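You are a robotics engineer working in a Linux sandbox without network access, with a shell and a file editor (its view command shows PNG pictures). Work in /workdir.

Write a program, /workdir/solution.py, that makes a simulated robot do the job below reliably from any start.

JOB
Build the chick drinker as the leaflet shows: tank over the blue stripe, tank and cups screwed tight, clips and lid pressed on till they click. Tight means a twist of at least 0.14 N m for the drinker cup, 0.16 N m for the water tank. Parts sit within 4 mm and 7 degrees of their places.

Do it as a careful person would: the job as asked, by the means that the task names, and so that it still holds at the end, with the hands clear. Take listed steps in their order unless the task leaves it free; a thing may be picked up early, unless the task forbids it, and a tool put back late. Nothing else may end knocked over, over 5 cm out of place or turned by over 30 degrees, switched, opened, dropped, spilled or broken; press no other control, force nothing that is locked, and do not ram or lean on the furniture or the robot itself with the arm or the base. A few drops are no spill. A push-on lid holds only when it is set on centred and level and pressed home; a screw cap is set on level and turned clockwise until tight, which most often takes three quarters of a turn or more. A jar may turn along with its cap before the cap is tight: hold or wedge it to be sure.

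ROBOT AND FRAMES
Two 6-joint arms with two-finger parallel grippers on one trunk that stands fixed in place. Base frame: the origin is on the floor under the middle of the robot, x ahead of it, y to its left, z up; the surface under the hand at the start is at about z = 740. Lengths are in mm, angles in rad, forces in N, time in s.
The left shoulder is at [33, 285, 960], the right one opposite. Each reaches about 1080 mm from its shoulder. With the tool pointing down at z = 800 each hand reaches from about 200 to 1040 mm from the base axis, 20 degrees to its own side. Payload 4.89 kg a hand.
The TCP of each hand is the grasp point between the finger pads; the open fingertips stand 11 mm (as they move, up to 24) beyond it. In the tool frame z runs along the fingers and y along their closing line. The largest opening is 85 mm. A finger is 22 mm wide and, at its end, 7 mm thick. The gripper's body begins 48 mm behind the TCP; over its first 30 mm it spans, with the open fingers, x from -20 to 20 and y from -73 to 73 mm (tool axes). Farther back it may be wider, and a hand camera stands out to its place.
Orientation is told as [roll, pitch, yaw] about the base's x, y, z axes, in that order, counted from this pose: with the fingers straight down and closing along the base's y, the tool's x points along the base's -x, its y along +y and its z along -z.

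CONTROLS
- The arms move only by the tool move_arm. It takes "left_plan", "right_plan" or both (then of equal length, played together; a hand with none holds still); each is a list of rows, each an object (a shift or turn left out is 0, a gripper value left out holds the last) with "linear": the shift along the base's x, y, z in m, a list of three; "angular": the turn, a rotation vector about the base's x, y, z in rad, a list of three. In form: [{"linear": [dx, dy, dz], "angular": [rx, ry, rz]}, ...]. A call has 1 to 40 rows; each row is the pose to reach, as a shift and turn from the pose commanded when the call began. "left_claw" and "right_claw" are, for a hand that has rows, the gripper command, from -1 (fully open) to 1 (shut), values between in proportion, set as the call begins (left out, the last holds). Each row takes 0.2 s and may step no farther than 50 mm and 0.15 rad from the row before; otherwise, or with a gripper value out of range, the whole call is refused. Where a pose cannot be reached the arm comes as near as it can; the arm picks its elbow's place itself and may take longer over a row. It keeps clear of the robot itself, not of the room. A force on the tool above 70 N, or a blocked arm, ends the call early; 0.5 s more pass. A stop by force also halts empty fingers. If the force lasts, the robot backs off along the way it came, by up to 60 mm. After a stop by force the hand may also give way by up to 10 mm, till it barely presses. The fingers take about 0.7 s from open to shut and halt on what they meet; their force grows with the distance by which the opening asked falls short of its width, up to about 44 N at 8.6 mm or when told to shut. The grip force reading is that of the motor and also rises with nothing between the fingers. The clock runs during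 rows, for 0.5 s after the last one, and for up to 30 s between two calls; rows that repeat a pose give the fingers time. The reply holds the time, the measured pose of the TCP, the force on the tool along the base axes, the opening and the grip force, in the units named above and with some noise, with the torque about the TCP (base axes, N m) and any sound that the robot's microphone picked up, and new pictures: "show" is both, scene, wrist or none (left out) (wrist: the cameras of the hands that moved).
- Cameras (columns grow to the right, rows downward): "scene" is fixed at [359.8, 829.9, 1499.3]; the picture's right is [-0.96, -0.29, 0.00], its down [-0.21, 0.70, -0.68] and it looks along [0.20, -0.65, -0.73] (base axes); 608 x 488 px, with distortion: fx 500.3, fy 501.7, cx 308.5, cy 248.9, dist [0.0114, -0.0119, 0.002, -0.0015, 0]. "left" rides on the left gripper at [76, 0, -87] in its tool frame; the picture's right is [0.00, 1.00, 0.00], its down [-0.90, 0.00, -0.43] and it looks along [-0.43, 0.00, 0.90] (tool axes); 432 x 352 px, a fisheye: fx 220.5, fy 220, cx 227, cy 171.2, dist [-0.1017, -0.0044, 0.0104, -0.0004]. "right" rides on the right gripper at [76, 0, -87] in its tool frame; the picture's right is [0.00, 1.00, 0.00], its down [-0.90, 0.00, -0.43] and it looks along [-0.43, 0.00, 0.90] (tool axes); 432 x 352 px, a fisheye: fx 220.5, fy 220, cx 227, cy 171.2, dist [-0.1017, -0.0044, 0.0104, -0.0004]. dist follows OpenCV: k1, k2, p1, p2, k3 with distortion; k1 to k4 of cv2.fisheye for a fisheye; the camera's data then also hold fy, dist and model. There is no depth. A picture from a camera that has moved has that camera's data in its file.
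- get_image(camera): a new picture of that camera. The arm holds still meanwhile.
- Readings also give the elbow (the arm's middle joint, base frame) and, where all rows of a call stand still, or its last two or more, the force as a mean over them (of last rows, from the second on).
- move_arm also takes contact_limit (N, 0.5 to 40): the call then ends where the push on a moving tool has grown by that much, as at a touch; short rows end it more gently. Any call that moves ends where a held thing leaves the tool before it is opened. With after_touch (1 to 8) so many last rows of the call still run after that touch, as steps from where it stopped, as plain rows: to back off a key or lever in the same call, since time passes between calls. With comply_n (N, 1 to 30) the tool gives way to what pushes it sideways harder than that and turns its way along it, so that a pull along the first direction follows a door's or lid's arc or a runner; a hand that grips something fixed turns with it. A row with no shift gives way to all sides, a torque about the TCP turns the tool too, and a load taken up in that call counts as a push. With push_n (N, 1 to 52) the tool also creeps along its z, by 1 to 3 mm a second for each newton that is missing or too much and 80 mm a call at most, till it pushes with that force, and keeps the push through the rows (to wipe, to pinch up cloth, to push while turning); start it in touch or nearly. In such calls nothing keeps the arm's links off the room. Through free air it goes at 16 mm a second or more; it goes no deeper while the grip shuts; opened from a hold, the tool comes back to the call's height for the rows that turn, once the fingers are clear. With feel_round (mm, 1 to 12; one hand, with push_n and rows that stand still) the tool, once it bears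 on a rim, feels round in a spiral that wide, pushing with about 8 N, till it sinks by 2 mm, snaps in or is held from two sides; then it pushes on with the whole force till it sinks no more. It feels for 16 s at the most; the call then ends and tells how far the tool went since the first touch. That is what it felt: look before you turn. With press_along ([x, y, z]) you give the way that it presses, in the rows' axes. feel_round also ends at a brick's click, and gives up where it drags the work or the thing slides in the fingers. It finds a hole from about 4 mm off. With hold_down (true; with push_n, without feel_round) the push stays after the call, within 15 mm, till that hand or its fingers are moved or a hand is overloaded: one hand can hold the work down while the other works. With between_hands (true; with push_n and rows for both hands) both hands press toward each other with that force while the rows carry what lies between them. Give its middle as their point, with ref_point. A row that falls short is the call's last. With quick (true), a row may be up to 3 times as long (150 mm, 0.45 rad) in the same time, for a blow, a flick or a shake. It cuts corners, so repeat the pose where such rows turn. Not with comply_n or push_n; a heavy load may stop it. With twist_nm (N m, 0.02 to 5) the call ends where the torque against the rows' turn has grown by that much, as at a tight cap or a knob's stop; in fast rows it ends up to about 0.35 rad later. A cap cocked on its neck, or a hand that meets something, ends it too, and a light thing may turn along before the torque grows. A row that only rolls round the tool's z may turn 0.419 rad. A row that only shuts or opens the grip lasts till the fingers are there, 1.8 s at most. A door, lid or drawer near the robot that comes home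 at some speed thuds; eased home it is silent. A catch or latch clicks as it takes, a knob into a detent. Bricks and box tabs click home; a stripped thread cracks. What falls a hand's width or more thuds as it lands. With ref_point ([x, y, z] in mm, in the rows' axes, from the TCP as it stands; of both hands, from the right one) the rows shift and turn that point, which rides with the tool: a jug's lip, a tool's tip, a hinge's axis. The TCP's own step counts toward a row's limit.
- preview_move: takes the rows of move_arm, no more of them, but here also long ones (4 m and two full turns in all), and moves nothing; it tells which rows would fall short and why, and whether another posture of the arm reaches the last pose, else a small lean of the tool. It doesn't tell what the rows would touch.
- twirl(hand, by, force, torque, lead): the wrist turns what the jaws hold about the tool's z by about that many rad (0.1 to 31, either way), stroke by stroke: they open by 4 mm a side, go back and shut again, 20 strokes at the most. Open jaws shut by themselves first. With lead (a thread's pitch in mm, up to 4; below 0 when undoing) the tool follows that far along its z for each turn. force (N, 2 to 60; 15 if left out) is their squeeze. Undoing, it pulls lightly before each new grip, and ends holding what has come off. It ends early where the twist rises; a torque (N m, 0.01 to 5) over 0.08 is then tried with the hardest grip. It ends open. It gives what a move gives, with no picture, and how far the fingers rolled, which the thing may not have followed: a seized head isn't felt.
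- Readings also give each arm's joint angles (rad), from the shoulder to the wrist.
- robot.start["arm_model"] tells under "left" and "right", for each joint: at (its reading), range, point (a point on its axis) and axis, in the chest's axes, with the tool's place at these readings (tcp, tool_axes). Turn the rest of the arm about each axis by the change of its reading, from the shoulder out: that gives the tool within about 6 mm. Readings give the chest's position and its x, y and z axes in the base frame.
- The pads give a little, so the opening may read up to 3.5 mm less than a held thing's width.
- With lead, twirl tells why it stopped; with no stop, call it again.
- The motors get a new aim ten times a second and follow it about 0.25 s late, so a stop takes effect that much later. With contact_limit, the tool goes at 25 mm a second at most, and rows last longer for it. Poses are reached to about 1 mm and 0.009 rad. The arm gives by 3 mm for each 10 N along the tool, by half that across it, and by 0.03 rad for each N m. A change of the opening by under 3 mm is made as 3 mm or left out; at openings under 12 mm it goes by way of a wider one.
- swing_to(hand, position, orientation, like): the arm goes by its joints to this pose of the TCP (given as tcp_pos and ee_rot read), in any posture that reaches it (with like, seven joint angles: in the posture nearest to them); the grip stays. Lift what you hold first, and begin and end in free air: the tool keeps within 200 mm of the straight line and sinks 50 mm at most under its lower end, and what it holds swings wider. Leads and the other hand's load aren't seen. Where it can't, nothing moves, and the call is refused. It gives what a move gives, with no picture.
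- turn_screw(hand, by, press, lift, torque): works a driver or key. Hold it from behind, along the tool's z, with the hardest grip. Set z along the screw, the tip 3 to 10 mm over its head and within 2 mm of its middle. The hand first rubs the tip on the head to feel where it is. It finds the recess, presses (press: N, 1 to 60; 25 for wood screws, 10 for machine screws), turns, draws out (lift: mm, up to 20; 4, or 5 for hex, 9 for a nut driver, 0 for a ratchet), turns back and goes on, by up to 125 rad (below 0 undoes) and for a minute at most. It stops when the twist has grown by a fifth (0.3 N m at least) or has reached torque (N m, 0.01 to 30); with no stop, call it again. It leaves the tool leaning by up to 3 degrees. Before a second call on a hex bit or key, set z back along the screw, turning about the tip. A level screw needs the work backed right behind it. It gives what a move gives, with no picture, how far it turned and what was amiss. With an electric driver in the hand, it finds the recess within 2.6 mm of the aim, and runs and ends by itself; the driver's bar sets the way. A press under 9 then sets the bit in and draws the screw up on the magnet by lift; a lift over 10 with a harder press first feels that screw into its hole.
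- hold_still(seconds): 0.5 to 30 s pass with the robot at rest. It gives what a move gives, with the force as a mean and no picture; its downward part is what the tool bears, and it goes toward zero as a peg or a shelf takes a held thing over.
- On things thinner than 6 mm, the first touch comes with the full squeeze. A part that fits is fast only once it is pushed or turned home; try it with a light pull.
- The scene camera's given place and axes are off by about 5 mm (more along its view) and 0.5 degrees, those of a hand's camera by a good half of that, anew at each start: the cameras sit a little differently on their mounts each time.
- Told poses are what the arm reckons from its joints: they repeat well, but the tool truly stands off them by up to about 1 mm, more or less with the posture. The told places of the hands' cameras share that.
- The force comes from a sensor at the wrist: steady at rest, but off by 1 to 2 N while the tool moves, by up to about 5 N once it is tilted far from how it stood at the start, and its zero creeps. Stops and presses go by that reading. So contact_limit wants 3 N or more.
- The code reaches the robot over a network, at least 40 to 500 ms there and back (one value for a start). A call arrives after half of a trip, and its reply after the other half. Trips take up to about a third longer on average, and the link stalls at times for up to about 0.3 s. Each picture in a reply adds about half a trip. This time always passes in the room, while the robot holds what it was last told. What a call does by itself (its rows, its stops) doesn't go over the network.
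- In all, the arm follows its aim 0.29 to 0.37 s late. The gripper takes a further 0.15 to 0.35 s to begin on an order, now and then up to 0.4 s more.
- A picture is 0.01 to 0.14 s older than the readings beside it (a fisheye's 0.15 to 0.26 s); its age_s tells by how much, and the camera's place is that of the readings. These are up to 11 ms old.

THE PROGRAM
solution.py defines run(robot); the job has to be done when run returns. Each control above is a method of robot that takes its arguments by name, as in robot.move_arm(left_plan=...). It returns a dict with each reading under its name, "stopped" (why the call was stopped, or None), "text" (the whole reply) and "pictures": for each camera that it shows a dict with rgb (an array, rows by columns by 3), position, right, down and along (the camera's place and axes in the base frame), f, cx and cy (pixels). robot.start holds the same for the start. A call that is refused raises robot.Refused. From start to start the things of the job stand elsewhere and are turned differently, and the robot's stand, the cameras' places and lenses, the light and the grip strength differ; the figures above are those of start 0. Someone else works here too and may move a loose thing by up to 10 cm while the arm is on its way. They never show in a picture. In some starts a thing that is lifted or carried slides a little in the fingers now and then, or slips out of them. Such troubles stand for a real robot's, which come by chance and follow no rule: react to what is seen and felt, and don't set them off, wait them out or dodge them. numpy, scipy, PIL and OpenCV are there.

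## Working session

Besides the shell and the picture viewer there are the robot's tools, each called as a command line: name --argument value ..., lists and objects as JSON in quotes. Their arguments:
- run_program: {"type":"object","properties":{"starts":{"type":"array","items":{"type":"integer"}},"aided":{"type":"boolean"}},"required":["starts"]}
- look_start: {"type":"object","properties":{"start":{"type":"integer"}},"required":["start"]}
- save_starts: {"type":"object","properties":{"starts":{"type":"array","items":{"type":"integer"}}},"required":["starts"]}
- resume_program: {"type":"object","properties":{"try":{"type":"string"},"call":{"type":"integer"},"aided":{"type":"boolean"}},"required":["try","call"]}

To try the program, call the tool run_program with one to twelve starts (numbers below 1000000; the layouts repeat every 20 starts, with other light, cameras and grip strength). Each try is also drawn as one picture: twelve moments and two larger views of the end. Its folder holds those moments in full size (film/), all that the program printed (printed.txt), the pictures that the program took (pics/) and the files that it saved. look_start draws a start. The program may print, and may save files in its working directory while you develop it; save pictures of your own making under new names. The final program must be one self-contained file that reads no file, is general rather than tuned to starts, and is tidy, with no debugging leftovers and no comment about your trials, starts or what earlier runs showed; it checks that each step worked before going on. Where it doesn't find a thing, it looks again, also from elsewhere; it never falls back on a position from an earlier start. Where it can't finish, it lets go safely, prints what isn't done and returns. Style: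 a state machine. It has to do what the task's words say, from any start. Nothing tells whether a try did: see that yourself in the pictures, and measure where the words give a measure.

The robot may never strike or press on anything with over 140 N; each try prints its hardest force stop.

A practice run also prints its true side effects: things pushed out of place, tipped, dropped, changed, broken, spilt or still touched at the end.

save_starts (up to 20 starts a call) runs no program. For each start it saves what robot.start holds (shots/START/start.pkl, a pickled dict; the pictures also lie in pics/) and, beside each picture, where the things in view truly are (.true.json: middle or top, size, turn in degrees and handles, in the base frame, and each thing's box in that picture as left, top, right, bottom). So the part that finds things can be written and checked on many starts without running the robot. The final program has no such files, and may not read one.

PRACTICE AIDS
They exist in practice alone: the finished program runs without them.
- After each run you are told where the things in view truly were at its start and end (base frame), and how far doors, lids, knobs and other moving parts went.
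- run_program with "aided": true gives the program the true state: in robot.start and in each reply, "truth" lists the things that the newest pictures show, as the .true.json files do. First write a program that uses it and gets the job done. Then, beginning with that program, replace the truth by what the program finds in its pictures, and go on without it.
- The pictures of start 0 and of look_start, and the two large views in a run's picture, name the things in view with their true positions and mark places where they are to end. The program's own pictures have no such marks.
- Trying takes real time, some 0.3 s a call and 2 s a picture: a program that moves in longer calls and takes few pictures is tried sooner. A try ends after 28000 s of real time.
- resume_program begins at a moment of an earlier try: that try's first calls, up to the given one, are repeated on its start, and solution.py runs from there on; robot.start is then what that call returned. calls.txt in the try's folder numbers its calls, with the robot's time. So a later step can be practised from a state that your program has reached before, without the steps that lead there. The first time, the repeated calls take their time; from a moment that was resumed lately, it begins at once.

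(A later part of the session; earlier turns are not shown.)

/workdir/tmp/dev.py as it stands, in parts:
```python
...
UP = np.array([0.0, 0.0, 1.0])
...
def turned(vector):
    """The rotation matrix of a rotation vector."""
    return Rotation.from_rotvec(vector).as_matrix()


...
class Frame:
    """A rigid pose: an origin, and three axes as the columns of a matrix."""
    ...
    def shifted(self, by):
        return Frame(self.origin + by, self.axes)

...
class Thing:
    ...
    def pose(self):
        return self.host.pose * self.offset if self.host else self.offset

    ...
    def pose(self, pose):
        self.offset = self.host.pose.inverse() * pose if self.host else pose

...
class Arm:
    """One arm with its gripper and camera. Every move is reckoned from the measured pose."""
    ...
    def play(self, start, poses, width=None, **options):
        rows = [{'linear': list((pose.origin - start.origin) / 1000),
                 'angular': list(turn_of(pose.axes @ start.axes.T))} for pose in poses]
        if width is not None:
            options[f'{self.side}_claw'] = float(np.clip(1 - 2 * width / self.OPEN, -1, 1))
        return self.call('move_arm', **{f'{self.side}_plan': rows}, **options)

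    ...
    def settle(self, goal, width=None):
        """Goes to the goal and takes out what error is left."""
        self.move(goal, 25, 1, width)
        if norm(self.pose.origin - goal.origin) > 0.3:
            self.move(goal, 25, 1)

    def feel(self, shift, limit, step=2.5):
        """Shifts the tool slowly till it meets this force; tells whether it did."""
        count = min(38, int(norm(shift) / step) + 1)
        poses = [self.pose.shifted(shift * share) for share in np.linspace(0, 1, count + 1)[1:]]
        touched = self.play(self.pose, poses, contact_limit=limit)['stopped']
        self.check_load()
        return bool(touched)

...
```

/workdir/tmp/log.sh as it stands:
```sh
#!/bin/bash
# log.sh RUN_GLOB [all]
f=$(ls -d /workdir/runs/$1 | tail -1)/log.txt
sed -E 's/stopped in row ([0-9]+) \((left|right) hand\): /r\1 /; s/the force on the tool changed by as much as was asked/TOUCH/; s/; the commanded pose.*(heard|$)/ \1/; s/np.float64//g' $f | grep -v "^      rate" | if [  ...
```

run_program --starts '[45,46,48,49]' --aided true

```text
start 45: the program ran to its end; ended at 1419 s after 527 calls; force stops 0; side effects: none; picture: runs/022_start45/film.png
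truly, at the start (base frame, mm): square pipe middle [445.0, 59.0, 755.0], turned 107.0 degrees; end plug middle [469.0, 385.0, 752.0], turned -147.0 degrees; end plug middle [537.0, 297.0, 752.0], turned 81.0 degrees; cup float middle [585.0, -109.0, 761.0], turned -55.0 degrees; cup float middle [670.0, 24.0, 761.0], turned -73.0 degrees; cup float middle [666.0, -213.0, 761.0], turned 36.0 degrees; tank strainer middle [812.0, -95.0, 760.0], turned 24.0 degrees; saddle clip middle [580.0, 470.0, 749.0], turned -24.0 degrees; saddle clip middle [591.0, 385.0, 749.0], turned -44.0 degrees; drinker cup middle [979.0, -105.0, 759.0], turned -15.0 degrees; drinker cup middle [490.0, -239.0, 759.0], turned 133.0 degrees; drinker cup middle [590.0, 192.0, 759.0], turned 86.0 degrees; water tank middle [703.0, -53.0, 810.0], turned 158.0 degrees; tank lid middle [715.0, 523.0, 754.0], turned 159.0 degrees; drinker stand middle [685.0, 230.0, 779.0], turned -90.0 degrees
truly, at the end (base frame, mm): square pipe middle [678.0, 224.0, 811.0], turned -87.0 degrees; end plug middle [669.0, 386.0, 807.0], turned 93.0 degrees; end plug middle [687.0, 61.0, 807.0], turned -87.0 degrees; cup float middle [681.0, 184.0, 855.0], turned -25.0 degrees; cup float middle [685.0, 104.0, 855.0], turned -72.0 degrees; cup float middle [675.0, 263.0, 855.0], turned 83.0 degrees; tank strainer middle [671.0, 345.0, 954.0], turned 57.0 degrees; saddle clip middle [682.0, 144.0, 814.0], turned -87.0 degrees; saddle clip middle [674.0, 304.0, 814.0], turned -87.0 degrees; drinker cup middle [676.0, 263.0, 837.0], turned -17.0 degrees; drinker cup middle [680.0, 184.0, 837.0], turned -178.0 degrees; drinker cup middle [684.0, 104.0, 837.0], turned 73.0 degrees; water tank middle [671.0, 345.0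, 888.0], turned -166.0 degrees; tank lid middle [671.0, 345.0, 981.0], turned 147.0 degrees; forked post middle [675.0, -820.0, 815.0], turned -90.0 degrees
The drinker is built.

start 46: the program ran to its end; ended at 1625 s after 564 calls; force stops 0; side effects: none; picture: runs/022_start46/film.png
truly, at the start (base frame, mm): square pipe middle [442.0, 389.0, 755.0], turned -90.0 degrees; end plug middle [688.0, 470.0, 752.0], turned 150.0 degrees; end plug middle [516.0, 458.0, 752.0], turned 19.0 degrees; cup float middle [725.0, -193.0, 761.0], turned -55.0 degrees; cup float middle [533.0, -85.0, 761.0], turned -122.0 degrees; cup float middle [536.0, 160.0, 761.0], turned -179.0 degrees; tank strainer middle [710.0, 34.0, 760.0], turned 37.0 degrees; saddle clip middle [770.0, 296.0, 749.0], turned 26.0 degrees; saddle clip middle [568.0, 546.0, 749.0], turned 127.0 degrees; drinker cup middle [718.0, -77.0, 759.0], turned 161.0 degrees; drinker cup middle [612.0, -223.0, 759.0], turned -3.0 degrees; drinker cup middle [797.0, 216.0, 759.0], turned 28.0 degrees; water tank middle [606.0, 79.0, 810.0], turned -16.0 degrees; tank lid middle [844.0, 439.0, 754.0], turned -131.0 degrees; drinker stand middle [685.0, 280.0, 779.0], turned -90.0 degrees
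truly, at the end (base frame, mm): square pipe middle [685.0, 280.0, 811.0], turned -90.0 degrees; end plug middle [685.0, 442.0, 807.0], turned 90.0 degrees; end plug middle [685.0, 117.0, 807.0], turned -90.0 degrees; cup float middle [685.0, 240.0, 855.0], turned -29.0 degrees; cup float middle [686.0, 319.0, 855.0], turned -125.0 degrees; cup float middle [685.0, 160.0, 855.0], turned -178.0 degrees; tank strainer middle [685.0, 402.0, 954.0], turned 67.0 degrees; saddle clip middle [685.0, 200.0, 814.0], turned 90.0 degrees; drinker cup middle [685.0, 240.0, 837.0], turned -169.0 degrees; drinker cup middle [685.0, 320.0, 837.0], turned 36.0 degrees; drinker cup middle [685.0, 160.0, 837.0], turned 44.0 degrees; water tank middle [685.0, 402.0, 888.0], turned 13.0 degrees; tank lid middle [685.0, 402.0, 981.0], turned -147.0 degrees; forked post middle [675.0, -770.0, 815.0], turned -90.0 degrees; forked post middle [675.0, -845.0, 815.0], turned -90.0 degrees
grasp: the pipe has left the fingers
align: the float has left the fingers
insert: the lid has left the fingers
recover: the left arm was stopped: stopped in row 3 (left hand): the held thing left the tool; the commanded pose is now the measured one
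plan: found no way to take a lid to its place
Not done: lid.

start 48: the program ran to its end; ended at 1916 s after 972 calls; force stops 0; side effects: none; picture: runs/022_start48/film.png
truly, at the start (base frame, mm): square pipe middle [536.0, 145.0, 755.0], turned -68.0 degrees; end plug middle [880.0, 326.0, 752.0], turned -141.0 degrees; end plug middle [490.0, 343.0, 752.0], turned 6.0 degrees; cup float middle [703.0, -226.0, 761.0], turned 35.0 degrees; cup float middle [816.0, -268.0, 761.0], turned 30.0 degrees; cup float middle [445.0, -265.0, 761.0], turned -6.0 degrees; tank strainer middle [688.0, -326.0, 760.0], turned -159.0 degrees; saddle clip middle [889.0, 250.0, 749.0], turned 87.0 degrees; saddle clip middle [653.0, 421.0, 749.0], turned -158.0 degrees; drinker cup middle [676.0, -133.0, 759.0], turned 173.0 degrees; drinker cup middle [840.0, -197.0, 759.0], turned -51.0 degrees; drinker cup middle [604.0, -246.0, 759.0], turned 27.0 degrees; water tank middle [833.0, -87.0, 810.0], turned -172.0 degrees; tank lid middle [717.0, 338.0, 754.0], turned -2.0 degrees; drinker stand middle [735.0, 80.0, 779.0], turned -90.0 degrees
truly, at the end (base frame, mm): square pipe middle [738.0, 82.0, 811.0], turned -89.0 degrees; end plug middle [741.0, -83.0, 806.0], turned -86.0 degrees; end plug middle [735.0, 246.0, 806.0], turned 93.0 degrees; cup float middle [740.0, -38.0, 855.0], turned 122.0 degrees; cup float middle [738.0, 42.0, 855.0], turned 62.0 degrees; cup float middle [737.0, 121.0, 855.0], turned 22.0 degrees; tank strainer middle [560.0, -179.0, 760.0], turned -129.0 degrees; saddle clip middle [737.0, 162.0, 814.0], turned 90.0 degrees; saddle clip middle [739.0, 2.0, 814.0], turned 92.0 degrees; drinker cup middle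 [740.0, -38.0, 837.0], turned -141.0 degrees; drinker cup middle [739.0, 42.0, 837.0], turned -20.0 degrees; drinker cup middle [737.0, 122.0, 837.0], turned 58.0 degrees; water tank middle [736.0, 204.0, 888.0], turned -99.0 degrees; tank lid middle [717.0, 338.0, 754.0], turned -2.0 degrees
align: the float has left the fingers
tend: the left arm fell short
tend: the left arm fell short
tend: the left arm fell short
tend: the left arm fell short
tend: the left arm fell short
tend: the left arm fell short
tend: the left arm fell short
tend: the left arm fell short
tend: the left arm fell short
tend: the left arm fell short
tend: the left arm fell short
tend: the left arm fell short
tend: the left arm fell short
tend: the left arm fell short
tend: the left arm fell short
tend: the left arm fell short
tend: the left arm fell short
tend: the left arm fell short
tend: the left arm fell short
tend: the left arm fell short
tend: the left arm fell short
tend: the left arm fell short
tend: the left arm fell short
tend: the left arm fell short
Not done: clip, plug, plug, strainer, lid.

start 49: the program ran to its end; ended at 1555 s after 620 calls; force stops 0; side effects: none; picture: runs/022_start49/film.png
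truly, at the start (base frame, mm): square pipe middle [601.0, 21.0, 755.0], turned 16.0 degrees; end plug middle [592.0, 170.0, 752.0], turned -37.0 degrees; end plug middle [605.0, 339.0, 752.0], turned -27.0 degrees; cup float middle [670.0, 125.0, 761.0], turned -112.0 degrees; cup float middle [816.0, -221.0, 761.0], turned 77.0 degrees; cup float middle [785.0, -164.0, 761.0], turned -89.0 degrees; tank strainer middle [833.0, -300.0, 760.0], turned -102.0 degrees; saddle clip middle [723.0, 212.0, 749.0], turned -145.0 degrees; saddle clip middle [925.0, 172.0, 749.0], turned 74.0 degrees; drinker cup middle [963.0, 99.0, 759.0], turned -73.0 degrees; drinker cup middle [715.0, -388.0, 759.0], turned 23.0 degrees; drinker cup middle [978.0, -316.0, 759.0], turned -179.0 degrees; water tank middle [698.0, -188.0, 810.0], turned -110.0 degrees; tank lid middle [984.0, 304.0, 754.0], turned 144.0 degrees; drinker stand middle [835.0, 80.0, 779.0], turned -90.0 degrees
truly, at the end (base frame, mm): square pipe middle [833.0, 80.0, 811.0], turned -90.0 degrees; end plug middle [835.0, -82.0, 807.0], turned -90.0 degrees; end plug middle [832.0, 243.0, 807.0], turned 90.0 degrees; cup float middle [834.0, 40.0, 855.0], turned -139.0 degrees; cup float middle [834.0, 120.0, 855.0], turned 36.0 degrees; cup float middle [835.0, -39.0, 855.0], turned -105.0 degrees; tank strainer middle [832.0, 202.0, 954.0], turned -41.0 degrees; saddle clip middle [833.0, 161.0, 815.0], turned -88.0 degrees; saddle clip middle [834.0, 1.0, 814.0], turned 91.0 degrees; drinker cup middle [834.0, 40.0, 837.0], turned -80.0 degrees; drinker cup middle [834.0, -40.0, 837.0], turned 68.0 degrees; drinker cup middle [833.0, 120.0, 837.0], turned -150.0 degrees; water tank middle [832.0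, 202.0, 888.0], turned -60.0 degrees; tank lid middle [832.0, 202.0, 981.0], turned 100.0 degrees
align: the clip has left the fingers
set_down: the cup has left the fingers
The drinker is built.
```

```bash
cd /workdir; tmp/log.sh 022_start46 all | grep -A42 -B16 "TROUBLE the lid" | cut -c1-210
```

```text
    #466 1399s l <844.8 438.0 779.3 y-0.262 t-0.117> w17.2 F [1.2 0.4 0.7] T [-0.04  0.16  0.01]  
    #467 1401s l <853.9 435.5 846.3 y-0.262 t-0.129> w16.8 F [ 1.2 -0.2 -0.6] T [0.04 0.18 0.  ]  
ALIGN lid
    #468 1404s l <853.6 435.0 1068.4 y-0.262 t-0.129> w16.8 F [ 1.2  0.3 -0.4] T [-0.03  0.17  0.  ]  
    #469 1407s l <720.0 380.8 1068.4 y-0.522 t-0.117> w16.8 F [ 1.7 -0.1 -0.1] T [0.03 0.26 0.02]  
    #470 picture [-0.67 -0.46 -0.32]
  held 0.31 [  0.     0.   -11.17] 42
  stand 0.65 <684.6 279.3 740.0 y-1.573 t0.000> [ 0.23 -0.06  0.  ]
  truth stand<684.6 279.3 740.0 y-1.573 t0.000> off [-0.37 -0.71 -0.  ] yaw -90.0 tilt 0
  truth lid<719.6 381.3 1029.2 y-0.261 t0.005> off [ 0.57 -0.69  9.2 ] yaw -147.0 tilt 1
INSERT lid
    #471 1409s l <685.5 399.8 1068.5 y-0.521 t-0.119> w16.8 F [ 1.9 -0.1 -0.2] T [0.02 0.26 0.02]  
    #472 1411s l <685.7 400.4 1019.4 y-0.522 t-0.115> w16.8 F [1.4 0.  0.2] T [0.01 0.19 0.02]  
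    #473 1413s l <686.1 400.6 1017.2 y-0.522 t-0.115> w16.8 F [1.5 0.  1.5] T [-0.01  0.16  0.02] {'contact_limit': 4} r4 TOUCH 
  short 9.9 aside [  1.09   0.54 -10.85]
    #474 1427s l <685.0 400.5 1019.7 y-0.521 t-0.112> w0.0 F [0.7 0.4 5.6] T [0.   0.13 0.  ] {'push_n': 8, 'feel_round': 3, 'press_along': [0.0, 0.0, -0.9999999999965257]} r2 it sank and bears again, or is hel
TROUBLE the lid has left the fingers
RECOVER lid
  dropped lid<684.3 401.2 980.4 y-0.259 t0.009> last held [ 686.13  400.64 1017.18]
    #475 1428s l <684.4 400.2 1056.2 y-0.521 t-0.114> w0.0 F [ 0.8  0.  -0.2] T [0.   0.13 0.  ]  r3 the held thing left the tool 
TROUBLE the left arm was stopped: r3 the held thing left the tool 
RECOVER lid
    #476 1430s l <684.4 400.1 1123.6 y-0.520 t-0.115> w0.0 F [ 1.4  0.1 -0.2] T [0.01 0.19 0.01]  
PLAN lid
SEARCH lid
    #477 1434s l <726.8 437.1 1124.0 y-2.417 t-0.003> w85.2 F [ 1.3 -0.1 -0.6] T [0.01 0.18 0.  ]  
    #478 1436s l <725.7 437.8 1030.3 y-2.417 t-0.002> w85.2 F [1.2 0.3 0. ] T [-0.03  0.17  0.01]  
    #479 picture [-0.55 -0.24 -0.7 ]
    #480 1442s l <633.8 418.8 1029.8 y-0.332 t-0.004> w85.2 F [ 1.7  0.3 -0.2] T [-0.05  0.24  0.  ]  
    #481 picture [-1.   -0.34 -0.4 ]
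    #482 1447s l <694.6 346.6 1030.2 y1.744 t-0.007> w85.2 F [1.5 0.2 0.1] T [-0.03  0.21  0.  ]  
    #483 picture [-1.13 -0.03 -0.76]
      places 
  truths [('lid', [685.0, 402.0, 981.0], -147.0, 0)] suspects []
INSPECT lid
PLAN lid
SEARCH lid
    #484 1450s l <694.4 347.1 1059.3 y1.744 t-0.007> w85.2 F [ 1.6 -0.1 -0.8] T [0.01 0.21 0.  ]  
    #485 1454s l <439.6 580.2 1059.9 y0.003 t-0.002> w85.2 F [ 1.   0.2 -0.3] T [-0.01  0.13  0.01]  
    #486 1455s r <440.0 -580.0 1065.4 y0.005 t-0.002> w85.2 F [ 0.1 -1.5  1.9] T [0.22 0.02 0.02]  
    #487 1458s r <474.9 -305.2 1064.4 y-0.150 t-0.003> w85.2 F [-0.1 -1.5  1.3] T [ 0.22 -0.02  0.02]  
    #488 picture [-0.35 -0.21  0.35]
    #489 1461s r <685.5 -285.0 1065.2 y-0.158 t-0.302> w85.2 F [ 0.  -1.3  1.3] T [0.2  0.03 0.07]  
    #490 picture [-0.66 -0.1   0.13]
    #491 1466s r <714.9 -215.5 1065.0 y-2.052 t-0.004> w85.2 F [-0.5 -1.8  1.2] T [ 0.27 -0.08  0.03]  
    #492 picture [-0.39  0.55  0.05]
    #493 1472s r <685.6 14.6 1065.3 y0.144 t-0.298> w85.2 F [ 0.2 -1.7  1.4] T [0.23 0.05 0.1 ]  
    #494 picture [-0.47  0.25 -0.06]
    #495 1475s r <474.9 44.8 1064.5 y-0.154 t-0.004> w85.2 F [ 0.1 -1.6  1.5] T [0.24 0.01 0.04]  
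    #496 picture [-0.47  0.31 -0.1 ]
    #497 1480s r <439.2 -579.7 1064.6 y-0.003 t-0.002> w85.2 F [-0.1 -1.1  1.8] T [0.14 0.   0.02]  
    #498 1481s r <440.7 -579.5 1060.2 y0.005 t-0.003> w85.2 F [-0.3 -1.4  1.8] T [ 0.2  -0.04  0.03]  
    #499 1483s l <439.7 579.9 1065.4 y0.003 t-0.002> w85.2 F [ 0.8  0.2 -0.1] T [-0.02  0.13 -0.01]  
    #500 1485s l <475.5 445.0 1065.0 y-0.154 t-0.003> w85.2 F [1.1 0.3 0.1] T [-0.04  0.16  0.  ]  
    #501 picture [-0.81 -0.31 -0.45]
    #502 1488s l <685.0 425.6 1064.7 y-0.152 t-0.298> w85.2 F [ 0.8  0.5 -0.3] T [-0.07  0.11 -0.03]  
    #503 picture [-1.29 -0.41 -0.46]
    #504 1493s l <715.3 355.3 1065.6 y1.743 t-0.002> w85.2 F [1.6 0.  0.6] T [0.   0.25 0.  ]  
    #505 picture [-0.75 -0.35 -0.45]
```

```bash
cd /workdir; tmp/log.sh 022_start48 all | grep -m1 -A12 -B44 "TROUBLE the left arm fell" | cut -c1-210
```

```text
  truth tank<769.9 186.6 871.7 y-2.079 t0.000> off [ 0.94  1.59 -0.33] yaw -97.0 tilt 0
  truth stand<736.6 82.9 740.0 y-1.561 t0.000> off [-0.43  0.94 -0.  ] yaw -89.0 tilt 0
INSERT tank
    #416 1061s l <734.9 204.9 1011.1 y-0.508 t-0.002> w54.5 F [ 0.2 -0.3 -0.1] T [0.05 0.01 0.03]  
    #417 1062s l <735.1 204.9 971.6 y-0.515 t-0.002> w54.0 F [-0.6  0.5 -0.3] T [-0.07 -0.1   0.04]  
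    #418 1064s l <734.7 205.1 963.3 y-0.515 t-0.002> w54.0 F [-0.3  0.4  0.8] T [-0.03 -0.1   0.04] {'contact_limit': 4} r7 TOUCH 
  short 0.6 aside [ 0.34  0.13 -5.57]
SCREW tank
    #419 1131s l <735.4 205.0 961.1 y-2.784 t-0.004> w67.2 F [-0.5  0.5 -0.4] T [-0.1  -0.09  0.03] {'by': 24.943951023931955, 'force': 20, 'torque': 0.28, 'lead': (1.5)}  heard: snap fingers rolled: 17.977 str
    #420 1155s l <736.3 205.5 962.0 y0.536 t-0.009> w67.9 F [-0.1 -0.3 -0.1] T [ 0.04 -0.04  0.01] {'by': 8, 'force': 20, 'torque': 0.28, 'lead': (1.5)} the twist at the wrist rose to the torque asked for finge
  rolled 18.64 True
RELEASE tank
    #421 1156s l <736.3 205.5 962.0 y0.536 t-0.009> w67.9 F [0.1 0.3 0. ] T [-0.04 -0.02  0.  ]  
    #422 1157s l <736.4 205.0 1030.1 y0.536 t-0.009> w67.9 F [ 0.3 -0.4 -0.9] T [0.03 0.02 0.  ]  
PLAN tank
TEND tank
PLAN tank
TEND tank
    #423 1160s l <737.1 23.4 1029.5 y1.579 t-0.005> w0.0 F [-0.8  0.7 -0.3] T [-0.1  -0.13  0.02]  
    #424 1162s l <737.1 22.8 909.2 y1.587 t-0.004> w0.0 F [ 0.5 -0.1  0.2] T [0.   0.04 0.02]  
    #425 picture [ 0.34  0.58 -0.33]
  stand 0.70 <737.0 83.6 740.0 y-1.556 t0.000> [0.79 0.69 0.  ]
  truth tank<734.9 205.4 818.0 y-2.077 t0.000> off [-0.11  1.39 -0.  ] yaw -99.0 tilt 0
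  truth stand<737.0 83.6 740.0 y-1.556 t0.000> off [-0.03  1.63 -0.  ] yaw -89.0 tilt 0
    #426 1163s l <738.3 3.5 909.0 y1.587 t-0.003> w0.0 F [-0.6  0.6 -0.3] T [-0.08 -0.1   0.03]  
    #427 1165s l <738.1 3.8 867.3 y1.577 t-0.005> w0.0 F [-0.3  0.  -0.7] T [ 0.   -0.06  0.03]  
    #428 1166s l <738.2 3.8 866.3 y1.586 t-0.005> w0.0 F [-0.6 -0.3 -0.4] T [ 0.05 -0.1   0.03]  
    #429 1171s l <738.3 3.5 846.4 y1.586 t-0.005> w0.0 F [-0.4  0.   0.5] T [ 0.03 -0.05  0.03] {'contact_limit': 3.5} r24 TOUCH 
    #430 1172s l <738.3 3.4 846.3 y1.586 t-0.005> w0.0 F [0.  0.1 2.1] T [ 0.05 -0.04  0.02]  
    #431 1174s l <738.5 3.7 846.3 y1.586 t-0.005> w0.0 F [-1.3  0.9  6.2] T [ 0.09 -0.11  0.02]  
    #432 1175s l <738.4 3.6 846.2 y1.587 t-0.007> w0.0 F [0.7 1.2 7.8] T [ 0.08 -0.07  0.02]  
    #433 1176s l <738.6 3.6 846.2 y1.586 t-0.006> w0.0 F [-2.   1.  11.6] T [ 0.08 -0.01  0.03]  
    #434 1177s l <738.6 3.5 846.2 y1.587 t-0.009> w0.0 F [-0.7  2.  13.3] T [ 0.08 -0.09  0.02]  
    #435 1178s l <738.5 3.6 846.1 y1.586 t-0.012> w0.0 F [ 0.5  0.3 17. ] T [ 0.02 -0.05  0.03]  
    #436 1179s l <738.7 3.5 846.1 y1.586 t-0.009> w0.0 F [-2.   2.7 19.3] T [ 0.1  -0.07  0.02]  
    #437 1181s l <738.6 3.5 846.0 y1.586 t-0.012> w0.0 F [-1.2  1.1 23.7] T [ 0.07 -0.04  0.03]  
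    #438 1182s l <738.7 3.5 846.0 y1.586 t-0.013> w0.0 F [-0.6  1.  23.4] T [0.03 0.1  0.03]  
    #439 1183s l <738.7 3.6 846.0 y1.588 t-0.013> w0.0 F [-1.5  1.5 28.3] T [0.1  0.12 0.04]  
    #440 1184s l <738.8 3.6 846.2 y1.587 t-0.015> w0.0 F [-1.9  2.  30.9] T [0.08 0.12 0.05]  
    #441 1185s l <739.1 3.6 846.2 y1.588 t-0.015> w0.0 F [-2.2  2.2 33.8] T [0.1  0.16 0.03]  
    #442 1186s l <739.3 3.5 846.2 y1.587 t-0.015> w0.0 F [-3.   2.2 35.5] T [0.11 0.14 0.04]  
    #443 1188s l <739.6 3.5 845.8 y1.588 t-0.017> w0.0 F [-4.3  3.1 39.3] T [0.08 0.12 0.05]  
  tend left lean 0.00 short -0.8 True
    #444 1189s l <736.4 4.1 846.6 y1.588 t-0.014> w0.0 F [ 0.8 -0.3  1.1] T [ 0.01 -0.02  0.  ]  
TROUBLE the left arm fell short
RECOVER tank
    #445 1191s l <736.3 4.0 913.8 y1.588 t-0.016> w0.0 F [-0.7  0.6 -1. ] T [-0.1  -0.13  0.02]  
PLAN tank
TEND tank
    #446 1192s l <737.5 23.7 914.0 y1.586 t-0.004> w0.0 F [0.2 0.4 0.3] T [-0.07 -0.01  0.02]  
    #447 1193s l <738.5 24.2 909.4 y1.579 t-0.005> w0.0 F [-0.9 -0.2  0.6] T [ 0.03 -0.16  0.03]  
    #448 picture [ 0.52  0.81 -0.57]
  stand 0.72 <737.1 83.8 740.0 y-1.556 t0.000> [0.22 0.2  0.  ]
  truth tank<735.0 205.6 818.0 y-2.077 t0.000> off [-0.02  1.59 -0.  ] yaw -99.0 tilt 0
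  truth stand<737.1 83.8 740.0 y-1.556 t0.000> off [ 0.14  1.83 -0.  ] yaw -89.0 tilt 0
    #449 1195s l <738.0 3.0 907.9 y1.589 t-0.003> w0.0 F [ 1.3  0.3 -0.5] T [-0.06  0.18  0.01]  
    #450 1196s l <738.6 4.4 867.2 y1.589 t-0.003> w0.0 F [-0.3  0.2  0. ] T [-0.04 -0.05  0.05]  
```

```bash
cd /workdir; for s in 45 46 48 49; do echo "== $s"; awk '/^[A-Z_]+ [a-zN]+$/ {st=$0} /heard/ {match($0,/#[0-9]+/); n=substr($0,RSTART,RLENGTH); match($0,/heard: [a-z, ]*/); printf "%s %s %s; ", st, n, substr($0,RSTART+7,RLENGTH-7)} END {print ""}' runs/022_start$s/log.txt; done; tmp/log.sh 022_start48 all | grep "#419" ; grep -h "heard" runs/022_start48/calls.txt | head -3; head -3 runs/022_start48/calls.txt | cut -c1-300
```

```text
== 45
PRESS clip #95 snap; PRESS clip #118 snap; PRESS lid #503 snap; 
== 46
PRESS clip #109 snap; PRESS clip #132 snap; ALIGN float #308 thud; INSERT lid #474 snap; 
== 48
PRESS clip #86 snap; PRESS clip #110 snap; ALIGN float #291 thud; INSERT tank #418 pop; SCREW tank #419 snap fingers rolled; 
== 49
PRESS clip #89 snap; ALIGN clip #116 thud; PRESS clip #154 snap; INSERT tank #505 pop, pop; TEND tank #529 snap; PRESS lid #593 snap; 
    #419 1131s l <735.4 205.0 961.1 y-2.784 t-0.004> w67.2 F [-0.5  0.5 -0.4] T [-0.1  -0.09  0.03] {'by': 24.943951023931955, 'force': 20, 'torque': 0.28, 'lead': (1.5)}  heard: snap fingers rolled: 17.977 strokes: 7
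1 1.6 s move_arm
2 2.6 s move_arm
3 5.8 s move_arm
```

```bash
cd /workdir; tmp/log.sh 022_start49 all | sed -n '/#500 /,/#556 /p' | grep -v -E "truth|picture|^PLAN" | cut -c1-150 | sed -E 's/ T \[[^]]*\]//' | awk 'NR<16 || /TEND|tend|snap|pop/'; tmp/log.sh 022_start49 all | grep -E "#50[3-6] " | cut -c1-220
```

```text
    #500 1250s l <834.8 202.0 1010.4 y-0.524 t-0.000> w53.3 F [ 0.  -0.2 -1.1]  
    #501 1251s l <836.2 202.2 976.9 y-0.524 t-0.012> w53.3 F [-0.7  1.3 23.6]  
    #502 1252s l <835.7 202.2 968.0 y-0.522 t-0.005> w53.3 F [ 0.3  1.5 32.9]  
    #503 1254s l <835.3 201.7 966.4 y-0.522 t-0.003> w53.3 F [1.7 2.  0.4] {'contact_limit': 4} r3 TOUCH 
  short 12.5 aside [ -0.4    0.22 -17.55]
    #504 1255s l <835.1 201.7 966.4 y-0.522 t-0.003> w53.3 F [3.9 3.  6.6]  
    #505 1256s l <832.5 200.7 1006.7 y-0.522 t-0.019> w53.3 F [ 0.1 -0.2 -0.5]   heard: pop, pop
ALIGN tank
    #506 1257s l <832.7 200.7 1010.4 y-0.522 t-0.018> w53.3 F [ 0.1 -0.7 -1.1]  
    #507 1259s l <870.1 182.4 1011.4 y-0.520 t-0.002> w53.3 F [-0.1 -0.1 -1.9]  
  held 0.49 [-0.   -0.   -7.16] 135
  stand 0.66 <834.4 81.3 740.0 y-1.561 t0.000> [-2.66  1.44  0.  ]
INSERT tank
    #509 1260s l <831.0 202.8 1011.0 y-0.513 t-0.002> w53.3 F [ 0.1 -0.4 -0.7]  
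    #510 1262s l <833.1 204.1 970.4 y-0.511 t-0.005> w53.3 F [-0.2 -0.2 -0.4]  
TEND tank
TEND tank
    #529 1379s l <835.2 0.5 846.6 y1.581 t-0.004> w0.0 F [-3.   1.5 15.2]   heard: snap
  tend left lean 0.00 short 0.0 True
TEND tank
  tend right lean 0.00 short -1.7 True
TEND tank
  tend left lean 0.25 short 0.3 True
    #503 1254s l <835.3 201.7 966.4 y-0.522 t-0.003> w53.3 F [1.7 2.  0.4] T [ 0.09 -0.33  0.05] {'contact_limit': 4} r3 TOUCH 
    #504 1255s l <835.1 201.7 966.4 y-0.522 t-0.003> w53.3 F [3.9 3.  6.6] T [ 0.23 -0.47  0.  ]  
    #505 1256s l <832.5 200.7 1006.7 y-0.522 t-0.019> w53.3 F [ 0.1 -0.2 -0.5] T [ 0.06 -0.02 -0.02]   heard: pop, pop
    #506 1257s l <832.7 200.7 1010.4 y-0.522 t-0.018> w53.3 F [ 0.1 -0.7 -1.1] T [ 0.1  -0.02 -0.04]  
```

```bash
cd /workdir; tmp/log.sh 022_start49 all | sed -n '/#497 /,/#556 /p' | grep -v -E "picture|^PLAN" | cut -c1-170 | sed -E 's/ T \[[^]]*\]//' | sed -n '1,12p;24,38p'; echo; tmp/log.sh 022_start48 all | sed -n '/#413 /,/#418 /p' | cut -c1-220; ls runs/022_start49/s*tank* runs/022_start48/s*tank*
```

```text
    #497 1247s l <869.8 182.3 1041.2 y-0.522 t-0.009> w53.3 F [ 0.2  0.2 -1.2]  
    #498 1248s l <869.7 182.0 1010.7 y-0.522 t-0.000> w53.3 F [ 0.6  0.8 -1.3]  
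  held 0.39 [-0.    0.    1.72] 133
  stand 0.66 <835.8 79.9 740.0 y-1.571 t0.000> [ 0.01 -0.08  0.  ]
  truth stand<835.8 79.9 740.0 y-1.571 t0.000> off [ 0.84 -0.13 -0.  ] yaw -90.0 tilt 0
  truth tank<870.0 181.7 879.7 y0.787 t0.000> off [ 0.98 -0.3  23.75] yaw -64.0 tilt 1
INSERT tank
    #500 1250s l <834.8 202.0 1010.4 y-0.524 t-0.000> w53.3 F [ 0.  -0.2 -1.1]  
    #501 1251s l <836.2 202.2 976.9 y-0.524 t-0.012> w53.3 F [-0.7  1.3 23.6]  
    #502 1252s l <835.7 202.2 968.0 y-0.522 t-0.005> w53.3 F [ 0.3  1.5 32.9]  
    #503 1254s l <835.3 201.7 966.4 y-0.522 t-0.003> w53.3 F [1.7 2.  0.4] {'contact_limit': 4} r3 TOUCH 
  short 12.5 aside [ -0.4    0.22 -17.55]
    #510 1262s l <833.1 204.1 970.4 y-0.511 t-0.005> w53.3 F [-0.2 -0.2 -0.4]  
    #511 1263s l <832.0 202.8 969.9 y-0.513 t-0.005> w53.3 F [-0.2  0.3  0. ]  
    #512 1265s l <831.9 203.0 966.6 y-0.511 t-0.005> w53.3 F [0. 0. 1.] {'contact_limit': 4} r5 TOUCH 
  short 5.6 aside [  0.24  -0.37 -10.59]
SCREW tank
    #513 1332s l <832.6 202.4 962.3 y-2.775 t-0.009> w66.4 F [ 0.6  0.5 -0.5] {'by': 24.943951023931955, 'force': 20, 'torque': 0.28, 'lead': (1.5)}
    #514 1356s l <832.7 202.8 962.7 y0.543 t-0.008> w67.1 F [ 0.3 -0.9 -0.2] {'by': 8, 'force': 20, 'torque': 0.28, 'lead': (1.5)} the twist at the wri
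  rolled 18.64 True
RELEASE tank
    #515 1357s l <832.7 202.8 962.7 y0.543 t-0.008> w67.1 F [ 0.2 -0.7 -0.3]  
    #516 1358s l <832.7 202.4 1030.7 y0.543 t-0.008> w67.1 F [ 0.  -0.2 -0.4]  
TEND tank
TEND tank
    #517 1361s l <820.1 28.7 1031.0 y1.581 t-0.003> w0.0 F [ 0.5 -0.3 -0.8]  
    #518 1363s l <835.2 21.6 909.0 y1.581 t-0.003> w0.0 F [-0.2  0.1  0.3]  

    #413 1058s l <770.4 185.5 1041.6 y-0.516 t-0.002> w54.5 F [-1.6  0.3 -0.4] T [-0.05 -0.26  0.02]  
    #414 1059s l <769.8 186.6 1011.6 y-0.508 t-0.000> w54.5 F [-0.6  0.5 -0.5] T [-0.09 -0.11  0.03]  
    #415 picture [ 0.81  0.76 -0.7 ]
  held 0.74 [-0.   -0.   -8.13] 136
  stand 0.67 <736.6 82.9 740.0 y-1.561 t0.000> [-0.22 -0.25  0.  ]
  truth tank<769.9 186.6 871.7 y-2.079 t0.000> off [ 0.94  1.59 -0.33] yaw -97.0 tilt 0
  truth stand<736.6 82.9 740.0 y-1.561 t0.000> off [-0.43  0.94 -0.  ] yaw -89.0 tilt 0
INSERT tank
    #416 1061s l <734.9 204.9 1011.1 y-0.508 t-0.002> w54.5 F [ 0.2 -0.3 -0.1] T [0.05 0.01 0.03]  
    #417 1062s l <735.1 204.9 971.6 y-0.515 t-0.002> w54.0 F [-0.6  0.5 -0.3] T [-0.07 -0.1   0.04]  
    #418 1064s l <734.7 205.1 963.3 y-0.515 t-0.002> w54.0 F [-0.3  0.4  0.8] T [-0.03 -0.1   0.04] {'contact_limit': 4} r7 TOUCH 
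runs/022_start48/s388_pick_tank.pkl
runs/022_start48/s397_down_tank.pkl
runs/022_start48/s406_pick_tank.pkl
runs/022_start48/s415_seat_tank.pkl
runs/022_start48/s425_seat_tank.pkl
runs/022_start48/s448_seat_tank.pkl
runs/022_start48/s471_seat_tank.pkl
runs/022_start48/s494_seat_tank.pkl
runs/022_start48/s517_seat_tank.pkl
runs/022_start48/s540_seat_tank.pkl
runs/022_start48/s563_seat_tank.pkl
runs/022_start48/s586_seat_tank.pkl
runs/022_start48/s609_seat_tank.pkl
runs/022_start48/s632_seat_tank.pkl
runs/022_start48/s655_seat_tank.pkl
runs/022_start48/s678_seat_tank.pkl
runs/022_start48/s701_seat_tank.pkl
runs/022_start48/s723_seat_tank.pkl
runs/022_start48/s746_seat_tank.pkl
runs/022_start48/s769_seat_tank.pkl
runs/022_start48/s792_seat_tank.pkl
runs/022_start48/s815_seat_tank.pkl
runs/022_start48/s837_seat_tank.pkl
runs/022_start48/s859_seat_tank.pkl
runs/022_start48/s882_seat_tank.pkl
runs/022_start48/s905_seat_tank.pkl
runs/022_start48/s927_seat_tank.pkl
runs/022_start48/s950_seat_tank.pkl
runs/022_start49/s490_pick_tank.pkl
runs/022_start49/s499_seat_tank.pkl
runs/022_start49/s508_seat_tank.pkl
runs/022_start49/s519_seat_tank.pkl
runs/022_start49/s536_seat_tank.pkl
runs/022_start49/s547_seat_tank.pkl
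```

```bash
cd /workdir; cat > tmp/exp_pop.py <<'E'


def run(robot):
    sounds = []
    arm = Arm(robot, 'left', sounds)
    def show(tag):
        r = robot.get_image(camera='left'); r2 = robot.get_image(camera='scene')
        print(tag, arm.pose, arm.force, sounds)
        print('   ', [(g['name'].split()[-1], g['centre'], g['yaw'], g['tilt']) for g in r2['truth'] if g['name'].split()[-1] in ('clip', 'pipe', 'tank', 'plug')])
    print({k: v for k, v in robot.get_image(camera='scene')['truth'][0].items()})
    show('start')
    for i in range(16):
        r = arm.play(arm.pose, [arm.pose.shifted(-UP * 0.8)] * 3)
        print(i, arm.pose, arm.force, np.array(r['left_wrist_torque']), sounds)
        if arm.force[2] > 12: break
    show('end')
E
cat tmp/dev.py tmp/exp_pop.py > solution.py
```

```text
(no output)
```

resume_program --try "022_start48" --call 417 --aided true

```text
start 48: the program ran to its end; ended at 1086 s after 21 calls; force stops 0; side effects: drink tank is still touched; picture: runs/023_start48/film.png
truly, at the start (base frame, mm): square pipe middle [536.0, 145.0, 755.0], turned -68.0 degrees; end plug middle [880.0, 326.0, 752.0], turned -141.0 degrees; end plug middle [490.0, 343.0, 752.0], turned 6.0 degrees; cup float middle [703.0, -226.0, 761.0], turned 35.0 degrees; cup float middle [816.0, -268.0, 761.0], turned 30.0 degrees; cup float middle [445.0, -265.0, 761.0], turned -6.0 degrees; tank strainer middle [688.0, -326.0, 760.0], turned -159.0 degrees; saddle clip middle [889.0, 250.0, 749.0], turned 87.0 degrees; saddle clip middle [653.0, 421.0, 749.0], turned -158.0 degrees; drinker cup middle [676.0, -133.0, 759.0], turned 173.0 degrees; drinker cup middle [840.0, -197.0, 759.0], turned -51.0 degrees; drinker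 cup middle [604.0, -246.0, 759.0], turned 27.0 degrees; water tank middle [833.0, -87.0, 810.0], turned -172.0 degrees; tank lid middle [717.0, 338.0, 754.0], turned -2.0 degrees; drinker stand middle [735.0, 80.0, 779.0], turned -90.0 degrees
truly, at the end (base frame, mm): square pipe middle [737.0, 82.0, 811.0], turned -89.0 degrees; end plug middle [739.0, -81.0, 807.0], turned -89.0 degrees; end plug middle [735.0, 244.0, 807.0], turned 91.0 degrees; cup float middle [738.0, -39.0, 855.0], turned 121.0 degrees; cup float middle [736.0, 41.0, 855.0], turned 61.0 degrees; cup float middle [737.0, 121.0, 855.0], turned 21.0 degrees; tank strainer middle [560.0, -179.0, 760.0], turned -129.0 degrees; saddle clip middle [736.0, 162.0, 814.0], turned 90.0 degrees; saddle clip middle [738.0, 2.0, 814.0], turned 92.0 degrees; drinker cup middle [738.0, -38.0, 837.0], turned -142.0 degrees; drinker cup middle [737.0, 42.0, 837.0], turned -21.0 degrees; drinker cup middle [736.0, 122.0, 837.0], turned 58.0 degrees; water tank middle [735.0, 204.0, 893.0], turned -102.0 degrees; tank lid middle [717.0, 338.0, 754.0], turned -2.0 degrees; drinker stand middle [737.0, 82.0, 779.0], turned -89.0 degrees; leaflet middle [1005.0, -69.0, 873.0], turned -91.0 degrees
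{'name': 'square pipe', 'centre': [737.0, 82.0, 811.0], 'size': [320.0, 28.0, 30.0], 'yaw': -89.0, 'tilt': 0, 'foot_top_z': [796.0, 826.0]}
start <734.2 204.2 972.4 y-0.515 t-0.002> [-0.6  0.5 -0.3] []
    [('pipe', [737.0, 82.0, 811.0], -89.0, 0), ('plug', [739.0, -81.0, 807.0], -89.0, 3), ('plug', [734.0, 245.0, 807.0], 91.0, 3), ('clip', [736.0, 162.0, 814.0], 90.0, 0), ('clip', [738.0, 2.0, 814.0], 91.0, 0), ('tank', [735.0, 204.0, 902.0], -102.0, 0)]
0 <734.4 204.0 971.5 y-0.515 t-0.002> [-0.1  1.3 -0.2] [-0.18 -0.05  0.02] []
1 <734.4 204.0 971.6 y-0.515 t-0.002> [-0.4  1.1  0. ] [-0.16 -0.08  0.03] []
2 <734.3 204.0 970.1 y-0.515 t-0.002> [-0.4  0.2 -0.5] [-0.03 -0.08  0.04] []
3 <734.3 204.1 969.0 y-0.515 t-0.002> [-0.4 -0.2 -0.2] [ 0.01 -0.08  0.03] []
4 <734.3 204.1 969.0 y-0.515 t-0.002> [-0.1  0.4 -0.2] [-0.06 -0.03  0.04] []
5 <734.3 204.0 967.9 y-0.515 t-0.002> [-0.5  0.3 -0.1] [-0.06 -0.11  0.03] []
6 <734.4 204.1 966.7 y-0.515 t-0.002> [-0.1  0.   0.1] [-0.01 -0.05  0.03] []
7 <734.4 204.1 966.7 y-0.515 t-0.002> [ 0.   0.2 -0.1] [-0.04 -0.04  0.03] []
8 <734.3 203.9 965.6 y-0.515 t-0.002> [-0.7  0.4 -0.1] [-0.06 -0.12  0.03] []
9 <734.1 204.0 964.3 y-0.513 t-0.004> [ 0.5  2.8 -1.8] [ 0.01 -0.11  0.04] []
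10 <734.5 203.9 964.3 y-0.513 t-0.003> [-0.3  2.6 -0.3] [-0.01  0.    0.03] []
11 <733.8 204.0 964.1 y-0.513 t-0.004> [1.  2.1 1.7] [ 0.03 -0.06  0.04] []
12 <734.2 204.0 964.1 y-0.513 t-0.002> [0.6 2.7 1.4] [0.09 0.08 0.02] []
13 <734.3 204.1 964.0 y-0.515 t-0.002> [0.4 0.9 3.7] [0.07 0.1  0.02] []
14 <734.1 204.0 964.0 y-0.513 t-0.004> [0.5 3.5 5.7] [0.12 0.09 0.  ] []
15 <734.6 204.0 964.0 y-0.515 t-0.003> [-0.5  3.   7.9] [0.08 0.12 0.01] []
end <734.6 204.0 964.0 y-0.515 t-0.003> [-0.5  3.   7.9] []
    [('pipe', [737.0, 82.0, 811.0], -89.0, 0), ('plug', [739.0, -81.0, 807.0], -89.0, 3), ('plug', [735.0, 244.0, 807.0], 91.0, 3), ('clip', [736.0, 162.0, 814.0], 90.0, 0), ('clip', [738.0, 2.0, 814.0], 92.0, 0), ('tank', [735.0, 204.0, 893.0], -102.0, 0)]
```

```bash
cd /workdir; cat > tmp/exp_pop.py <<'E'


def run(robot):
    sounds = []
    arm = Arm(robot, 'left', sounds)
    home = arm.pose
    def clips():
        return [(g['centre'][2], g['yaw'], g['tilt']) for g in robot.get_image(camera='scene')['truth'] if g['name'].split()[-1] in ('clip', 'pipe')]
    for dx, dy, rx, ry in ((0.5, 0.9, 0, 0), (0, -1, 0, 0), (1.5, -1, 0, 0), (-1.5, -1, 0, 0), (0, -2.5, 0, 0), (0, -1, 0, 0.02), (0, -1, 0.02, 0), (2.5, -1, 0, 0), (0, 2, 0, 0)):
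        foot = home.origin - UP * 140
        goal = Frame(foot + (dx, dy, 0), turned([rx, ry, 0])) * Frame(-foot) * home
        arm.settle(goal)
        arm.feel(-UP * 12, 4, 2)
        a = list(sounds); sounds.clear(); f, z = arm.force, arm.pose.origin[2]
        arm.play(arm.pose, [arm.pose.shifted(UP * k) for k in range(1, 10)])
        print((dx, dy, rx, ry), 'z %.1f' % z, f, a, 'up', arm.force, sounds); sounds.clear()
    print(clips())
E
cat tmp/dev.py tmp/exp_pop.py > solution.py
```

```text
(no output)
```

resume_program --try "022_start48" --call 417 --aided true

```text
start 48: the program ran to its end; ended at 1125 s after 37 calls; force stops 0; side effects: drink tank is still touched; picture: runs/024_start48/film.png
truly, at the start (base frame, mm): square pipe middle [536.0, 145.0, 755.0], turned -68.0 degrees; end plug middle [880.0, 326.0, 752.0], turned -141.0 degrees; end plug middle [490.0, 343.0, 752.0], turned 6.0 degrees; cup float middle [703.0, -226.0, 761.0], turned 35.0 degrees; cup float middle [816.0, -268.0, 761.0], turned 30.0 degrees; cup float middle [445.0, -265.0, 761.0], turned -6.0 degrees; tank strainer middle [688.0, -326.0, 760.0], turned -159.0 degrees; saddle clip middle [889.0, 250.0, 749.0], turned 87.0 degrees; saddle clip middle [653.0, 421.0, 749.0], turned -158.0 degrees; drinker cup middle [676.0, -133.0, 759.0], turned 173.0 degrees; drinker cup middle [840.0, -197.0, 759.0], turned -51.0 degrees; drinker cup middle [604.0, -246.0, 759.0], turned 27.0 degrees; water tank middle [833.0, -87.0, 810.0], turned -172.0 degrees; tank lid middle [717.0, 338.0, 754.0], turned -2.0 degrees; drinker stand middle [735.0, 80.0, 779.0], turned -90.0 degrees
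truly, at the end (base frame, mm): square pipe middle [737.0, 83.0, 811.0], turned -89.0 degrees; end plug middle [739.0, -81.0, 806.0], turned -88.0 degrees; end plug middle [734.0, 248.0, 806.0], turned 94.0 degrees; cup float middle [739.0, -36.0, 855.0], turned 121.0 degrees; cup float middle [737.0, 44.0, 855.0], turned 63.0 degrees; cup float middle [736.0, 124.0, 855.0], turned 22.0 degrees; tank strainer middle [560.0, -179.0, 760.0], turned -129.0 degrees; saddle clip middle [736.0, 162.0, 815.0], turned 90.0 degrees; saddle clip middle [738.0, 3.0, 814.0], turned 92.0 degrees; drinker cup middle [738.0, -37.0, 837.0], turned -141.0 degrees; drinker cup middle [737.0, 43.0, 837.0], turned -21.0 degrees; drinker cup middle [736.0, 123.0, 837.0], turned 58.0 degrees; water tank middle [735.0, 206.0, 902.0], turned -98.0 degrees; tank lid middle [717.0, 338.0, 754.0], turned -2.0 degrees; drinker stand middle [737.0, 83.0, 779.0], turned -89.0 degrees; leaflet middle [1005.0, -69.0, 873.0], turned -91.0 degrees
(0.5, 0.9, 0, 0) z 964.1 [0.1 0.6 0.5] [] up [-0.1  0.5 -0.9] []
(0, -1, 0, 0) z 964.1 [0.5 0.2 0.9] [] up [ 0.   0.  -0.6] []
(1.5, -1, 0, 0) z 964.3 [-0.2  0.8  0. ] [] up [-1.   0.2 -1.1] []
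(-1.5, -1, 0, 0) z 966.7 [ 0.1 -0.3  0.5] [] up [-0.5 -0.2 -0.3] []
(0, -2.5, 0, 0) z 966.7 [-0.2  0.7  1.2] [] up [-0.2  0.8 -1.6] []
(0, -1, 0, 0.02) z 964.5 [-1.1  3.6  0.5] ['pop'] up [ 0.2  1.1 -1.7] ['snap']
(0, -1, 0.02, 0) z 964.7 [-0.2  2.6 -0.3] ['pop'] up [-0.3 -0.2 -0.8] []
(2.5, -1, 0, 0) z 966.7 [0.7 0.7 1. ] [] up [ 0.1  0.1 -0.4] []
(0, 2, 0, 0) z 964.3 [ 0.4 -0.2  0. ] [] up [ 0.1  0.2 -0.4] []
[(811.0, -89.0, 0), (815.0, 90.0, 0), (814.0, 92.0, 0)]
```

```bash
cd /workdir; cat > tmp/exp_pop.py <<'E'


def run(robot):
    sounds = []
    arm = Arm(robot, 'left', sounds)
    home = arm.pose
    def clips():
        return [(g['centre'], g['yaw'], g['tilt']) for g in robot.get_image(camera='scene')['truth'] if g['name'].split()[-1] in ('clip', 'tank')]
    for w, dx, dy, rx, ry in ((53, 0, 0, 0, 0.02), (53, 0, 0, 0.02, 0), (53, 0, 0, 0, -0.02), (53, 0, 0, -0.02, 0), (53, 0, 0, 0.03, 0.03), (51.5, 0, 0, 0, 0.02), (51.5, 0, 0, 0.02, 0), (51.5, 0, 0, 0, -0.02), (51.5, 0, 0, -0.02, 0), (51.5, 0, 0, 0.03, 0.03)):
        foot = home.origin - UP * 140
        goal = Frame(foot + (dx, dy, 0), turned([rx, ry, 0])) * Frame(-foot) * home
        arm.settle(goal, 0)
        r = arm.play(arm.pose, [arm.pose], w)
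        g = r['left_grasp_force'], arm.width
        arm.feel(-UP * 12, 4, 2)
        a = list(sounds); sounds.clear(); f, z = arm.force, arm.pose.origin[2]
        arm.play(arm.pose, [arm.pose.shifted(UP * k) for k in range(1, 10)])
        print((w, rx, ry), g, 'z %.1f' % z, f, a, 'up', arm.force, sounds); sounds.clear()
        arm.settle(home)
    print(clips())
E
cat tmp/dev.py tmp/exp_pop.py > solution.py
```

```text
(no output)
```

resume_program --try "022_start48" --call 417 --aided true

```text
start 48: the program ran to its end; ended at 1172 s after 71 calls; force stops 0; side effects: drink tank is still touched; picture: runs/025_start48/film.png
truly, at the start (base frame, mm): square pipe middle [536.0, 145.0, 755.0], turned -68.0 degrees; end plug middle [880.0, 326.0, 752.0], turned -141.0 degrees; end plug middle [490.0, 343.0, 752.0], turned 6.0 degrees; cup float middle [703.0, -226.0, 761.0], turned 35.0 degrees; cup float middle [816.0, -268.0, 761.0], turned 30.0 degrees; cup float middle [445.0, -265.0, 761.0], turned -6.0 degrees; tank strainer middle [688.0, -326.0, 760.0], turned -159.0 degrees; saddle clip middle [889.0, 250.0, 749.0], turned 87.0 degrees; saddle clip middle [653.0, 421.0, 749.0], turned -158.0 degrees; drinker cup middle [676.0, -133.0, 759.0], turned 173.0 degrees; drinker cup middle [840.0, -197.0, 759.0], turned -51.0 degrees; drinker cup middle [604.0, -246.0, 759.0], turned 27.0 degrees; water tank middle [833.0, -87.0, 810.0], turned -172.0 degrees; tank lid middle [717.0, 338.0, 754.0], turned -2.0 degrees; drinker stand middle [735.0, 80.0, 779.0], turned -90.0 degrees
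truly, at the end (base frame, mm): square pipe middle [737.0, 83.0, 812.0], turned -89.0 degrees; end plug middle [738.0, -83.0, 807.0], turned -93.0 degrees; end plug middle [734.0, 247.0, 808.0], turned 93.0 degrees; cup float middle [737.0, -38.0, 856.0], turned 120.0 degrees; cup float middle [736.0, 42.0, 856.0], turned 61.0 degrees; cup float middle [735.0, 123.0, 856.0], turned 21.0 degrees; tank strainer middle [560.0, -179.0, 760.0], turned -129.0 degrees; saddle clip middle [736.0, 168.0, 815.0], turned 93.0 degrees; saddle clip middle [738.0, 2.0, 815.0], turned 90.0 degrees; drinker cup middle [738.0, -37.0, 838.0], turned -142.0 degrees; drinker cup middle [737.0, 43.0, 838.0], turned -21.0 degrees; drinker cup middle [736.0, 123.0, 838.0], turned 58.0 degrees; water tank middle [733.0, 205.0, 894.0], turned -109.0 degrees; tank lid middle [717.0, 338.0, 754.0], turned -2.0 degrees; drinker stand middle [737.0, 82.0, 779.0], turned -89.0 degrees; leaflet middle [1005.0, -69.0, 873.0], turned -91.0 degrees
(53, 0, 0.02) (4.5, 54.5) z 971.2 [-0.1  0.3 -0.1] [] up [-0.4  0.  -1.5] []
(53, 0.02, 0) (13.2, 54.5) z 971.4 [ 1.8  2.5 -0.2] ['pop', 'pop', 'snap'] up [ 1.2 -1.5 -4.4] ['pop']
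(53, 0, -0.02) (4.3, 54.0) z 971.2 [-0.5 -0.8 -2.7] [] up [ 0.4 -1.3 -5. ] []
(53, -0.02, 0) (3.6, 54.0) z 969.4 [-0.5 -1.6  0.4] [] up [ 0.  -0.9 -4. ] []
(53, 0.03, 0.03) (2.1, 53.5) z 971.6 [-0.2  1.1 -1.1] [] up [ 0.3 -1.  -2.9] []
(51.5, 0, 0.02) (8.5, 53.3) z 971.7 [-0.1 -0.1  0. ] [] up [ 0.1 -1.7 -4.7] []
(51.5, 0.02, 0) (5.0, 53.3) z 972.0 [0.  3.1 0.8] [] up [-0.6 -2.1 -4.6] []
(51.5, 0, -0.02) (8.2, 53.3) z 972.0 [ 0.2 -0.3 -0.1] [] up [-0.1 -1.6 -3.9] []
(51.5, -0.02, 0) (4.6, 53.3) z 971.3 [-0.1 -1.6  0. ] [] up [ 1.1 -1.5 -5.2] []
(51.5, 0.03, 0.03) (5.2, 53.3) z 973.0 [-0.6  2.5 -0.1] [] up [-0.1 -1.9 -4.3] []
[([736.0, 168.0, 815.0], 93.0, 1), ([738.0, 2.0, 815.0], 90.0, 0), ([733.0, 205.0, 894.0], -109.0, 1)]
```

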